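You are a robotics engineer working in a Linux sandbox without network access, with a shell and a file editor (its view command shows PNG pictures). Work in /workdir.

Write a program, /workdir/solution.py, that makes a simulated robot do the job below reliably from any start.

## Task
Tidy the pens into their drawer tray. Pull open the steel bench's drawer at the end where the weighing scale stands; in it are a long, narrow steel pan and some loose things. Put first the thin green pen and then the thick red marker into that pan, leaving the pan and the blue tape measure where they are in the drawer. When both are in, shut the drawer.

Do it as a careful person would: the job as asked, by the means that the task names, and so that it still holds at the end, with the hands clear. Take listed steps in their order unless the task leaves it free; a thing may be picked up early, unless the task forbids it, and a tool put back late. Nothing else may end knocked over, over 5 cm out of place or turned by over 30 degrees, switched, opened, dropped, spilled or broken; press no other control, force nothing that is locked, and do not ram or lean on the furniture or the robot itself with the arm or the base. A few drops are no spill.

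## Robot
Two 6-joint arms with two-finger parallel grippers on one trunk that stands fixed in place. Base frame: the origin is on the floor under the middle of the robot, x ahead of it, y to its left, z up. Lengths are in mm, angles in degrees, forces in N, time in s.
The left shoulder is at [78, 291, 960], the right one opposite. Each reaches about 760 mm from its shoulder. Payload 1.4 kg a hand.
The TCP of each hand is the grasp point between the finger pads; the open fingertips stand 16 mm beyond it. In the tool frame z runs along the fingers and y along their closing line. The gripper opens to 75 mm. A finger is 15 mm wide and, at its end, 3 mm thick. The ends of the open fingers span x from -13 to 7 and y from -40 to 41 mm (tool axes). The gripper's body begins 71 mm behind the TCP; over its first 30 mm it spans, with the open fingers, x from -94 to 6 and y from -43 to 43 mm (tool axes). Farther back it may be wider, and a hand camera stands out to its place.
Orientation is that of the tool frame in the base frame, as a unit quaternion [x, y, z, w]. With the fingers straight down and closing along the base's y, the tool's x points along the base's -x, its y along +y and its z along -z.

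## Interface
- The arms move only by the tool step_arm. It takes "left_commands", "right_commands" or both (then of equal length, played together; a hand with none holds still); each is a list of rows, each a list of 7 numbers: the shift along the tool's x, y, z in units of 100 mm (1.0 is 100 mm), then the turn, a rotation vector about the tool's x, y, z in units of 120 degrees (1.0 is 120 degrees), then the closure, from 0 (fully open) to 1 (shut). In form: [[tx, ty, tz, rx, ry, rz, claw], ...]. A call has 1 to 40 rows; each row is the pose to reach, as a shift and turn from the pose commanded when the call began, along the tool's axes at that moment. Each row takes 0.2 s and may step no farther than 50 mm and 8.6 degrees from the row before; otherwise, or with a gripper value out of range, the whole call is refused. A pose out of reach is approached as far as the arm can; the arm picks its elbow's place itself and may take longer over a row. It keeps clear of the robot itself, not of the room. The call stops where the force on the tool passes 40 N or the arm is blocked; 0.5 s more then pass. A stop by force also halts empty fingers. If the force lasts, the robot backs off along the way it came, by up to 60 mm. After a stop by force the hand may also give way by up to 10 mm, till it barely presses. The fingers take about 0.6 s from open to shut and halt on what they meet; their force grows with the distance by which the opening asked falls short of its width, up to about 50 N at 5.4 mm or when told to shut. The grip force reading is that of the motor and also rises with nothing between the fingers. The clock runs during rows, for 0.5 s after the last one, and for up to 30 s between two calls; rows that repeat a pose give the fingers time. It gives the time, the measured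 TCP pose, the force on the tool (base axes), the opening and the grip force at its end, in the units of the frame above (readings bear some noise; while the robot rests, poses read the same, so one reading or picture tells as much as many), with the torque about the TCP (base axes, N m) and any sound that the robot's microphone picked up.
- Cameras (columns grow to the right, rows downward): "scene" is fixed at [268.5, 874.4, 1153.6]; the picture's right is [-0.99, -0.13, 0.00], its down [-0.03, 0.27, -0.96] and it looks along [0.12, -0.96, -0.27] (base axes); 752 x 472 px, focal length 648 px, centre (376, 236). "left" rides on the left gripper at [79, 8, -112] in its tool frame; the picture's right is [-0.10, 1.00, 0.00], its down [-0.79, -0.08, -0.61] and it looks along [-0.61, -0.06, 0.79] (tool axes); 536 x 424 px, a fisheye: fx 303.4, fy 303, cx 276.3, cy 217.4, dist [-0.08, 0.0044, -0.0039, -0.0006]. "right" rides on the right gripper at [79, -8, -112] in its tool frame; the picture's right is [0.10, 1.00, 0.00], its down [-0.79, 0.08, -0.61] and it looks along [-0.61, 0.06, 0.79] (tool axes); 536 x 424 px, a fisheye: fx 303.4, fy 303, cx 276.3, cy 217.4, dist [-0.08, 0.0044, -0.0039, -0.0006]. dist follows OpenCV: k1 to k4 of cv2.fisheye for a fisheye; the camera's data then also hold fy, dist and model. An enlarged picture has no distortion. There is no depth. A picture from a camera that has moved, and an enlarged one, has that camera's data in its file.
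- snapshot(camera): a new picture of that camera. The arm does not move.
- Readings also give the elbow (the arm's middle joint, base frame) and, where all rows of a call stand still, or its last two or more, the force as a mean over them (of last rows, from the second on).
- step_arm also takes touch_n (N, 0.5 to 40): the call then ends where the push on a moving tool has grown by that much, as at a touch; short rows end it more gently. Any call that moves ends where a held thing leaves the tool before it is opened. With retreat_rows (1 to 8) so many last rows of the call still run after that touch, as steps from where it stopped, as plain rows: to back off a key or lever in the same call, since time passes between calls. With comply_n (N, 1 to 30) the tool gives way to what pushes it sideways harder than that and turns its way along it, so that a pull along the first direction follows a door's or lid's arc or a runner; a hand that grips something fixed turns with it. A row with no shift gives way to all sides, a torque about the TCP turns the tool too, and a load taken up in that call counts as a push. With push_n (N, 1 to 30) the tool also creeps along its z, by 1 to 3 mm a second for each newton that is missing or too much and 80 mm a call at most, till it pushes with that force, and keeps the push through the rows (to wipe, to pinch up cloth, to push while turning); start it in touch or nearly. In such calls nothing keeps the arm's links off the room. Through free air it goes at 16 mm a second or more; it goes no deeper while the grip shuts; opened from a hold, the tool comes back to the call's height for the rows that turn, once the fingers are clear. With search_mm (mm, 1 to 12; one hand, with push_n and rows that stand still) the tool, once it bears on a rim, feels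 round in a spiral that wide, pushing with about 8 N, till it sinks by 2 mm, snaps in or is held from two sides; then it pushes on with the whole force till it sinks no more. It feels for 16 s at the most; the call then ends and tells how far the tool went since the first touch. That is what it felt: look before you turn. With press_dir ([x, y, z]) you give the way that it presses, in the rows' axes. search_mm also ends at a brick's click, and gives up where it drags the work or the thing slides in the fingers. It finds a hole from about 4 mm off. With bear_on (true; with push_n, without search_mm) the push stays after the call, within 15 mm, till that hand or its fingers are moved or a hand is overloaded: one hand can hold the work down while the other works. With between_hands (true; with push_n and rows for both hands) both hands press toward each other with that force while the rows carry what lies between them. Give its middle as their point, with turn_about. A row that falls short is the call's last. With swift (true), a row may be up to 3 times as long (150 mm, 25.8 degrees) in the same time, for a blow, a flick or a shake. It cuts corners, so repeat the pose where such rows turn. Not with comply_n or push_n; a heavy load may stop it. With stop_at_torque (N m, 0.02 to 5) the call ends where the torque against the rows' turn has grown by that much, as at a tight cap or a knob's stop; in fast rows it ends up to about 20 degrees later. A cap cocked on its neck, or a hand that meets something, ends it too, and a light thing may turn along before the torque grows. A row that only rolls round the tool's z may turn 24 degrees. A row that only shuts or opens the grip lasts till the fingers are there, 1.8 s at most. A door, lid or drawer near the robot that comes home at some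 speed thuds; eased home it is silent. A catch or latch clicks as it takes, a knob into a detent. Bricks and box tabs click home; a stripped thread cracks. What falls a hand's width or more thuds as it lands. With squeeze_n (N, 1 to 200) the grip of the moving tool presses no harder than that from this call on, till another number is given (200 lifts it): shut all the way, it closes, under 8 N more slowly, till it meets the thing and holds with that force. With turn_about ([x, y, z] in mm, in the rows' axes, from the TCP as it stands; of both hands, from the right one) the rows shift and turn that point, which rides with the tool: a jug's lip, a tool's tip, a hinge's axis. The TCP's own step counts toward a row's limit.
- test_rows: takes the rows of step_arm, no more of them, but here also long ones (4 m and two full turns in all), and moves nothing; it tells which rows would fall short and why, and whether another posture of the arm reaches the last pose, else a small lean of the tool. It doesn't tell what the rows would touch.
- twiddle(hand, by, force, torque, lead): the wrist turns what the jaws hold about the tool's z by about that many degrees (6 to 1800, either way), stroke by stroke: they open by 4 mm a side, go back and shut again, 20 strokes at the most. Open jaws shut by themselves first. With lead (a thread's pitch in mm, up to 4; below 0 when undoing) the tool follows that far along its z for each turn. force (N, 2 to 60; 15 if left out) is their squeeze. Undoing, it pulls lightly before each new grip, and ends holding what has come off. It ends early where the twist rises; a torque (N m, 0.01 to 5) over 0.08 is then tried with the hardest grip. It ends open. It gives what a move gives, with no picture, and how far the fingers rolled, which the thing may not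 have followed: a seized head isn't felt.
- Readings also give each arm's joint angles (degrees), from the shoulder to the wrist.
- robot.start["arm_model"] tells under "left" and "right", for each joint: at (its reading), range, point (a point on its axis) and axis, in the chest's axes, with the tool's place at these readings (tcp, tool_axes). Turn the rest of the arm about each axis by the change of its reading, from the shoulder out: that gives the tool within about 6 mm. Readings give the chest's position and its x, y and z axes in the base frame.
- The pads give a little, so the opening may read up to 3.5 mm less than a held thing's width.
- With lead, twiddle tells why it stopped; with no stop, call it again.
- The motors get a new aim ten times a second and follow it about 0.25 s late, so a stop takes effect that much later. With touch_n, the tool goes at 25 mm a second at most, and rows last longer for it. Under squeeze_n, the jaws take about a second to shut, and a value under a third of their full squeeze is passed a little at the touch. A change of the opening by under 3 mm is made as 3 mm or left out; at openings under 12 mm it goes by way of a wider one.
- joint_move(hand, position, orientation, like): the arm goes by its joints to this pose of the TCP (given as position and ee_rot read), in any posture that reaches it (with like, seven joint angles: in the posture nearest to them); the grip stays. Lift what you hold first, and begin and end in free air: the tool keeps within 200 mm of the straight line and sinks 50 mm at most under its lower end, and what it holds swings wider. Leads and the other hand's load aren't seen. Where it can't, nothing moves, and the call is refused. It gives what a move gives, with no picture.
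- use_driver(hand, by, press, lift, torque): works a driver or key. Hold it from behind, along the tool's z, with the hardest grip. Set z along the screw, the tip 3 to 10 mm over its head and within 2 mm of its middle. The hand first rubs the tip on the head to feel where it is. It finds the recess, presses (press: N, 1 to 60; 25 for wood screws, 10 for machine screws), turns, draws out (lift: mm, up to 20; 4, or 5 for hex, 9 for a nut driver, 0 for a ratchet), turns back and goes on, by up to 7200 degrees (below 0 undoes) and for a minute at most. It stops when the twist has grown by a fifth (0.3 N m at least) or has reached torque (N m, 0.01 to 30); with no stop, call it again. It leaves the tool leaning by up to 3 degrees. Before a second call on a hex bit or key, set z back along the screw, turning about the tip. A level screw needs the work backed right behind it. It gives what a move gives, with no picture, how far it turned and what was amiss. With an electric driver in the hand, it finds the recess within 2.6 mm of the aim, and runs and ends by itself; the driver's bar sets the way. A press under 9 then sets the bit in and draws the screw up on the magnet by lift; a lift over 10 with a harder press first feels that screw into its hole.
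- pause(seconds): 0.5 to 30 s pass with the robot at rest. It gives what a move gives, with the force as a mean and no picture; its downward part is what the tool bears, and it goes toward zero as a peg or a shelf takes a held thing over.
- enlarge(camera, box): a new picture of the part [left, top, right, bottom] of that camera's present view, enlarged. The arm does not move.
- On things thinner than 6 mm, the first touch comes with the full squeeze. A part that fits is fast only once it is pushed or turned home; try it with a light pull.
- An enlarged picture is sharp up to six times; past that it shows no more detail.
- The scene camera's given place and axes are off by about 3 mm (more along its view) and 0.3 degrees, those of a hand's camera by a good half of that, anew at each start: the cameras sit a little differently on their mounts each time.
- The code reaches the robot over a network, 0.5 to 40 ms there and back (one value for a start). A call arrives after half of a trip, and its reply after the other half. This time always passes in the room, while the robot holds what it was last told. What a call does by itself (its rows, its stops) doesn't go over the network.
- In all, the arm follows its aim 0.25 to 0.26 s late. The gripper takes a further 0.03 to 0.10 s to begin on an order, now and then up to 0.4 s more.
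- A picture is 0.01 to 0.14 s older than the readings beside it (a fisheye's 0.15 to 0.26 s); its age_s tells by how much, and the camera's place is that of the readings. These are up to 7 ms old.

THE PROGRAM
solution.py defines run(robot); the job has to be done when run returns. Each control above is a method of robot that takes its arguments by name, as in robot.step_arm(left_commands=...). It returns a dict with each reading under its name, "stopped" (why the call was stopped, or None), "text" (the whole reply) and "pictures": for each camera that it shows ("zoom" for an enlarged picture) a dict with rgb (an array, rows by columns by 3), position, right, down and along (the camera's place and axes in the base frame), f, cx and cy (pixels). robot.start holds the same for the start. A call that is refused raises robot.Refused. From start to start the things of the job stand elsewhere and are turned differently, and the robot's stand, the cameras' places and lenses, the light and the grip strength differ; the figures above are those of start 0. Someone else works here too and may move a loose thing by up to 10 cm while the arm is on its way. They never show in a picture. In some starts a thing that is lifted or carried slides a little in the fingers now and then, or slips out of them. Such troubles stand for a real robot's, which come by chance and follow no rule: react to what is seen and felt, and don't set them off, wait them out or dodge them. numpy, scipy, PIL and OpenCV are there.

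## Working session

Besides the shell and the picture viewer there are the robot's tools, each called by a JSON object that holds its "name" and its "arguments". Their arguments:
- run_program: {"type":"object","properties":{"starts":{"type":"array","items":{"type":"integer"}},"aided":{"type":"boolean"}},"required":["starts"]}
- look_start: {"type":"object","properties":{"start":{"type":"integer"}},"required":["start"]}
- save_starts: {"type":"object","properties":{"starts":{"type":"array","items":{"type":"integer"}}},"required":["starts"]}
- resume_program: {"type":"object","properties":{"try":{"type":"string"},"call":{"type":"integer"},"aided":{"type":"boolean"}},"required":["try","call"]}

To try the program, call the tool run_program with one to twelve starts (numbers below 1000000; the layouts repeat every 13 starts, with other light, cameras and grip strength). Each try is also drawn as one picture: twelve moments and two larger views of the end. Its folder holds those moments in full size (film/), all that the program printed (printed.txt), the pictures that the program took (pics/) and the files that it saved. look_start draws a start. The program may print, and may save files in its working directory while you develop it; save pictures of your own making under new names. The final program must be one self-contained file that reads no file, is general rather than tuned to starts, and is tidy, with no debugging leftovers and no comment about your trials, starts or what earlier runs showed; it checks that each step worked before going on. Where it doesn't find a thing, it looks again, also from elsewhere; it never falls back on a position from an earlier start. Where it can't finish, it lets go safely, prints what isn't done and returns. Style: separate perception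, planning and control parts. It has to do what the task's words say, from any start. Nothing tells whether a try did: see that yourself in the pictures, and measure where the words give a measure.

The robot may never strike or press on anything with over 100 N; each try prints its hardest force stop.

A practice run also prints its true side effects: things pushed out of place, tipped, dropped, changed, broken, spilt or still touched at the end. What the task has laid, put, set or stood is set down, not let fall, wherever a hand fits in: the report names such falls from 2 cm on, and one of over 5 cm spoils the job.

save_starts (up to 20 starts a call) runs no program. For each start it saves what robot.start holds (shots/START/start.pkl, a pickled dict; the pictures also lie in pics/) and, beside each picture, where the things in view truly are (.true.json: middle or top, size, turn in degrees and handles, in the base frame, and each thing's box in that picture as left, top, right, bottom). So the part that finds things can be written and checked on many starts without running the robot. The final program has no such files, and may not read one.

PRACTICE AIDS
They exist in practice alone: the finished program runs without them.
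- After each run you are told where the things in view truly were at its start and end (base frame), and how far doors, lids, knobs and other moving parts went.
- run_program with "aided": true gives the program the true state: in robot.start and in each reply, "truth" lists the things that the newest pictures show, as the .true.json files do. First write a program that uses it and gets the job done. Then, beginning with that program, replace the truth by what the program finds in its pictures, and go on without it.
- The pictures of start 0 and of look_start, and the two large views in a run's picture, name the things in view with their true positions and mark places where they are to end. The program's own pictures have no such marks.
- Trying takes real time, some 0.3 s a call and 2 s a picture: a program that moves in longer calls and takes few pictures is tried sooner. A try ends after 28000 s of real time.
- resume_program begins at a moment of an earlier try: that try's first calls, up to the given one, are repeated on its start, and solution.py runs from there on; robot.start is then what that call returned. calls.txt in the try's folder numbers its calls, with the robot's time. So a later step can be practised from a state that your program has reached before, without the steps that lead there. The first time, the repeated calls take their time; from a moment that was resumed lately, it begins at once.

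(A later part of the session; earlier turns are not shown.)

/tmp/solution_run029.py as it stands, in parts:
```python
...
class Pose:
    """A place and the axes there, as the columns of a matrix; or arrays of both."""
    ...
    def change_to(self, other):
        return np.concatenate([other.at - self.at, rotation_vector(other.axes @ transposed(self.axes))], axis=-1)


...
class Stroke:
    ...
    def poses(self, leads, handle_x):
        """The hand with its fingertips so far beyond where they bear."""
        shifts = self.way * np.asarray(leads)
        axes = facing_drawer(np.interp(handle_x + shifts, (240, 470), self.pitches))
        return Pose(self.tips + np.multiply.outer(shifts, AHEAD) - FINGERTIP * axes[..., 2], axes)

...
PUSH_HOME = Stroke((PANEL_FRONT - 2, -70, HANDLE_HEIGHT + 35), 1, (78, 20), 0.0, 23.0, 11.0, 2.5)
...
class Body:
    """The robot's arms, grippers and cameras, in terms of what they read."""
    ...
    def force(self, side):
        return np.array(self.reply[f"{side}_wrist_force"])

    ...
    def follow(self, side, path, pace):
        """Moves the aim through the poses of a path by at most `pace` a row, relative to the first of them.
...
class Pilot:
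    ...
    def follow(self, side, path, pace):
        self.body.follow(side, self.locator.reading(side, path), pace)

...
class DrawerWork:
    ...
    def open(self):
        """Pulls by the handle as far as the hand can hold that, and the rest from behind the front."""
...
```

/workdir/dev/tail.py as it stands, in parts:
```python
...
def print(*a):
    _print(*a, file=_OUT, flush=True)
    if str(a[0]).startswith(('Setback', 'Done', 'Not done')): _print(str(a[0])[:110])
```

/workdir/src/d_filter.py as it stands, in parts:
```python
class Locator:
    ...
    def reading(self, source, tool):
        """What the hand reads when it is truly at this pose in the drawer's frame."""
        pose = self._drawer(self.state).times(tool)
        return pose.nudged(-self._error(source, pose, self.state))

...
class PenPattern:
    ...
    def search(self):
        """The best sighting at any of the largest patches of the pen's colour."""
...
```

View /workdir/dev/last_030.png

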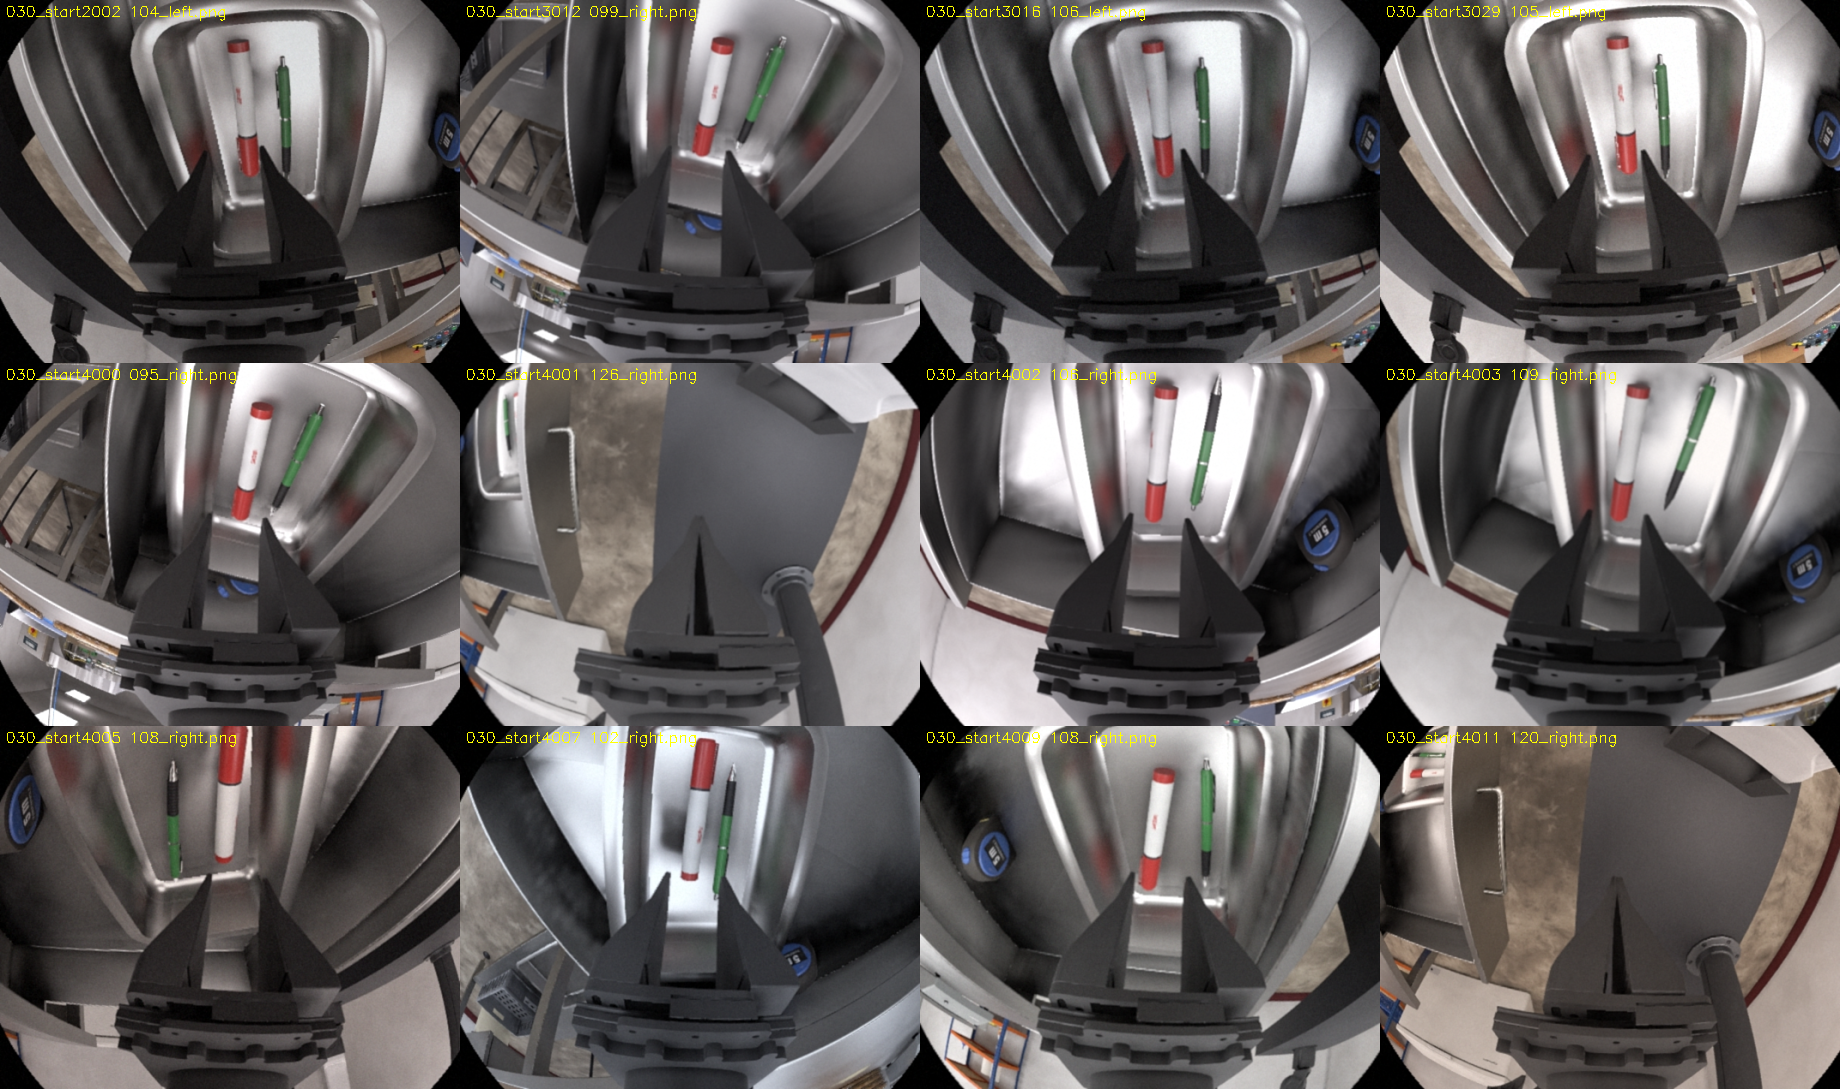

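View /workdir/runs/030_start4001/film.png

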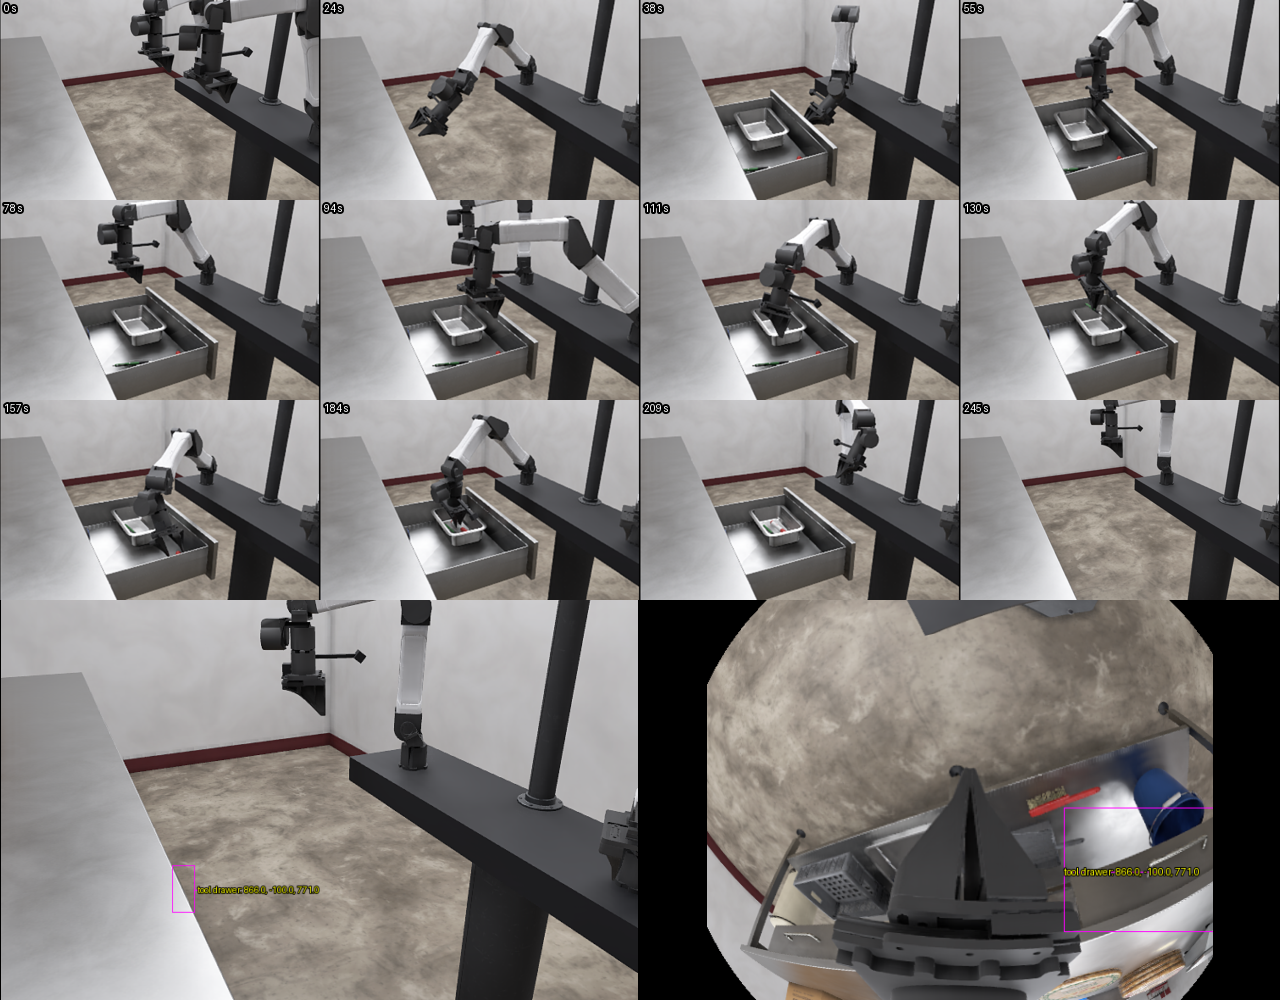

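```bash
cd /workdir && cat src/f_control.py && cat dev/tail.py && dev/build.sh
```

```text
# ======================================================================================
# Control
# ======================================================================================

class Body:
    """The robot's arms, grippers and cameras, in terms of what they read."""

    TURN_PER_ROW, ROWS_PER_CALL, SETTLING_ROWS = 6.0, 24, 2

    def __init__(self, robot):
        self.robot, self.reply = robot, robot.start
        self.closure = {side: 1 - self.gap(side) / FULL_GAP for side in SIDES}

    def reading(self, side):
        return Pose(np.array(self.reply[f"{side}_position"]), Rot.from_quat(self.reply[f"{side}_ee_rot"]).as_matrix())

    def gap(self, side):
        return self.reply[f"{side}_finger_gap"]

    def force(self, side):
        return np.array(self.reply[f"{side}_wrist_force"])

    def view(self, source):
        picture = self.robot.snapshot(camera=source)["pictures"][source]
        if source in SIDES:
            return View(source, picture, self.reading(source), self.gap(source))
        return View(source, picture, camera_pose(picture))

    def _send(self, side, steps, **options):
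        rows = np.column_stack([steps, np.full(len(steps), np.clip(self.closure[side], 0, 1))])
        try:
            self.reply = self.robot.step_arm(**{f"{side}_commands": rows.tolist()}, **options)
        except self.robot.Refused as refusal:
            raise Setback(f"a move was refused ({refusal})") from None
        if self.reply["stopped"]:
            raise Stopped(f"the {side} arm stopped ({self.reply['stopped']})")

    def set_gap(self, side, gap, **options):
        self.closure[side] = 1 - gap / FULL_GAP
        self._send(side, np.zeros((2, 6)), **options)

    def follow(self, side, path, pace):
        """Moves the aim through the poses of a path by at most `pace` a row, relative to the first of them.

        Starting from the read pose thus keeps the offset by which the aim holds the soft arm up.
        """
        changes = path[:-1].change_to(path[1:])
        effort = np.r_[0, np.cumsum(np.maximum(np.linalg.norm(changes[:, :3], axis=1) / pace,
                                               np.linalg.norm(changes[:, 3:], axis=1) / self.TURN_PER_ROW))]
        marks = np.r_[np.linspace(0, effort[-1], int(effort[-1]) + 2)[1:], [effort[-1]] * self.SETTLING_ROWS]
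        places = np.interp(marks, effort, np.arange(len(effort)))
        before = np.minimum(places.astype(int), len(changes) - 1)
        rows = path[before].nudged((places - before)[:, None] * changes[before])
        origin = path[0]
        for chunk in np.array_split(np.arange(len(marks)), 1 + len(marks) // self.ROWS_PER_CALL):
            steps = origin.inverse().times(rows[chunk])
            self._send(side, np.column_stack([steps.at / 100, rotation_vector(steps.axes) / 120]))
            origin = rows[chunk[-1]]


class Pilot:
    """Moves the hands and takes pictures in the drawer's frame."""

    def __init__(self, robot):
        self.body, self.contents = Body(robot), Contents()
        self.arms = {side: Kinematics(robot.start, side) for side in SIDES}
        self.locator = Locator(self.arms, [600.0, 0.0])

    @property
    def planner(self):
        return Planner(self.arms, self.locator, self.contents)

    def tool(self, side):
        return self.locator.tool(side, self.body.reading(side))

    def look(self, source):
        """A located view, and how well the furniture fits it."""
        view = self.body.view(source)
        return view, self.locator.locate(view, self.contents)

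    def follow(self, side, path, pace):
        self.body.follow(side, self.locator.reading(side, path), pace)

    def shift(self, side, shift, pace):
        """Moves the aim by this much, and tells how far the hand came."""
        start = self.tool(side)
        self.follow(side, straight(start, start.shifted(shift)), pace)
        return self.tool(side).at - start.at

    def go(self, side, goal, pace=20.0, within=None):
        """Goes straight to a pose; with `within`, makes up for a larger miss."""
        self.follow(side, straight(self.tool(side), goal), pace)
        if within:
            self.correct(side, goal, pace, within)

    def correct(self, side, goal, pace, within):
        if np.linalg.norm(self.tool(side).change_to(goal)) > within:
            self.go(side, goal, pace)

    def travel(self, side, goal, grip=None):
        """Goes to a pose round whatever is in the way."""
        route = self.planner.route(side, self.tool(side), goal, self.body.gap(side), grip)
        self.follow(side, route, 20.0 if grip else 30.0)
        self.correct(side, goal, 12.0, within=22)
        if np.linalg.norm(self.tool(side).at - goal.at) > 25:
            raise Setback(f"the {side} hand did not get where it was sent")

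    def travel_in_base(self, side, reading):
        self.travel(side, self.locator.tool(side, reading))

    def rest(self, side):
        if np.linalg.norm(self.body.reading(side).at - resting_pose(side).at) > 30:
            self.travel_in_base(side, resting_pose(side))

    def make_way_for(self, side):
        self.rest("left" if side == "right" else "right")




# ---- development logging (not part of the final program) ----
import pickle as _pickle
np.set_printoptions(precision=1, suppress=True, linewidth=220)
_LOG, _LOOKS, _S = [], [], {}
class _Proxy:
    def __init__(s, r): s.r = r; s.start = r.start; s.Refused = r.Refused; _LOG.append(('start', r.start)); s.note(r.start)
    def note(s, o):
        for t in o.get('truth') or []: _S[t['name']] = t
    def __getattr__(s, n):
        def f(**kw):
            o = getattr(s.r, n)(**kw); _LOG.append((n + ':' + str(len(_LOG)), o)); s.note(o)
            odd = [k for k in o if 'reach' in k or 'sound' in k]
            if odd or o.get('stopped'): print('   !', len(_LOG) - 1, o.get('stopped'), [(k, o[k]) for k in odd])
            return o
        return f
def _true(name):
    if name not in _S or 'tool drawer' not in _S: return None
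    t = _S[name]; return np.r_[(np.array(t['centre']) - _S['tool drawer']['handles'][0])[:2], t['yaw']]
def _wrap(cls, name, after):
    old = getattr(cls, name)
    def new(*a, **k):
        r = old(*a, **k); after(r, *a, **k); return r
    setattr(cls, name, new)
def _looked(r, p, source):
    v, f = r; d = _S.get('tool drawer'); err = p.locator.state[p.locator.FIRST[source]:][:12]
    print('%3d look %s sc %.0f %.2f %.2f op %.1f (true %s) yaw %.1f err %s at %s' % (len(_LOG) - 1, source, f.score, f.share, f.handle_share, p.locator.opening, d and d['now'], p.locator.state[2], err, v.tool.at))
    _LOOKS.append(dict(call=len(_LOG) - 1, source=source, reading=(v.reading.at, v.reading.axes), tool=(v.tool.at, v.tool.axes), opening=v.opening, gap=p.body.gap(source) if source in SIDES else None,
                       pan=p.contents.pan and place_of(p.contents.pan), pens={}))
def _noted(r, w, view, kinds):
    for k, s in r.items():
        t = _true('pen' if k is PEN else 'marker pen')
        print('      %s %.2f seen %.2f %s true %s%s' % (k.name, s.score, s.share, s.pose and place_of(s.pose), t, ' unsure' if k in w.unsure else ''))
        for l in _LOOKS:
            if np.allclose(l['tool'][0], view.tool.at) and s.pose: l['pens'][k.name] = place_of(s.pose); l['pan'] = place_of(w.contents.pan)
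def _moved(r, p, side, path, pace):
    o = p.body.reply
    print('%3d   move %s t %.0f to %s miss %s F %s gap %.1f' % (len(_LOG) - 1, side, o['t'], path.at[-1], path[-1].change_to(p.tool(side)), np.array(o[side + '_wrist_force']), p.body.gap(side)))
def _planned(v, P, *a):
    m = np.min([P._margins(v.side, v.tool(r)[None], v.gap, v.kind, v.held() if r >= 60 else None) for r in (0, 30, 60, HOVER)], axis=0)[:, 0]
    print('    plan %s %s pen %s along %.0f z %s gap %.0f margins %s' % (v.side, v.kind.name, place_of(v.pen), v.hand.at[0], (100 * v.hand.axes[:, 2]).round(), v.gap, m))
_wrap(Pilot, 'look', _looked); _wrap(PenWork, '_note', _noted); _wrap(Pilot, 'follow', _moved)
_wrap(Planner, 'grip', _planned); _wrap(Planner, 'lay', _planned)
_wrap(Body, 'set_gap', lambda r, b, side, gap, **k: print('%3d   gap %s %.0f -> %.1f force %.0f' % (len(_LOG) - 1, side, gap, b.gap(side), b.reply[side + '_grasp_force'])))
_find_pan, _find_drawer, _run = find_pan, find_drawer, run
def find_pan(views, known=None):
    s = _find_pan(views, known); print('      pan %.0f %.2f %s true %s' % (s.score, s.share, place_of(s.pose), _true('small steel pan'))); return s
def find_drawer(arms, views):
    l = _find_drawer(arms, views); d = _S.get('tool drawer'); print('    drawer', l and l.handle, 'true', d and d['handles'][0]); return l
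def run(robot):
    try: _run(_Proxy(robot))
    finally: _pickle.dump(_LOG, open('log.pkl', 'wb')); _pickle.dump(_LOOKS, open('looks.pkl', 'wb'))

_run2, _print, _OUT = run, print, open('detail.txt', 'w')
def print(*a):
    _print(*a, file=_OUT, flush=True)
    if str(a[0]).startswith(('Setback', 'Done', 'Not done')): _print(str(a[0])[:110])
1891 solution.py
```

{"name": "run_program", "arguments": {"starts": [4001,4011], "aided": true}}

```text
start 4001: the program ran to its end; ended at 230 s after 112 calls; force stops 0; side effects: none; picture: runs/031_start4001/film.png
truly, at the start (base frame, mm): tool drawer middle [866.0, -100.0, 771.0], slid to 0.0 (shut 0.0, open 380.0)
truly, at the end (base frame, mm): tool drawer middle [866.0, -100.0, 771.0], slid to -0.0 (shut 0.0, open 380.0); pen middle [858.0, -206.0, 743.0], turned 97.0 degrees; small steel pan middle [840.0, -202.0, 767.0], turned -90.0 degrees; marker pen middle [822.0, -204.0, 748.0], turned 95.0 degrees
truly, parts that move: tool drawer slides from 0 (shut) to 380 (open) mm: 0 at the start, 0 to 380 on the way, -0 at the end; bucket handle turns from 93 (shut) to -93 (open) degrees: 93 at the start, 93 to 93 on the way, 93 at the end
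Done.

start 4011: the program ran to its end; ended at 226 s after 108 calls; force stops 0; side effects: none; picture: runs/031_start4011/film.png
truly, at the start (base frame, mm): tool drawer middle [866.0, -100.0, 771.0], slid to 0.0 (shut 0.0, open 380.0)
truly, at the end (base frame, mm): tool drawer middle [866.0, -100.0, 771.0], slid to -0.0 (shut 0.0, open 380.0); pen middle [889.0, -275.0, 745.0], turned -18.0 degrees; small steel pan middle [879.0, -255.0, 767.0], turned 179.0 degrees; marker pen middle [885.0, -246.0, 748.0], turned 156.0 degrees
truly, parts that move: tool drawer slides from 0 (shut) to 380 (open) mm: 0 at the start, 0 to 380 on the way, -0 at the end; bucket handle turns from 93 (shut) to -93 (open) degrees: 93 at the start, 93 to 93 on the way, 93 at the end
Done.
```

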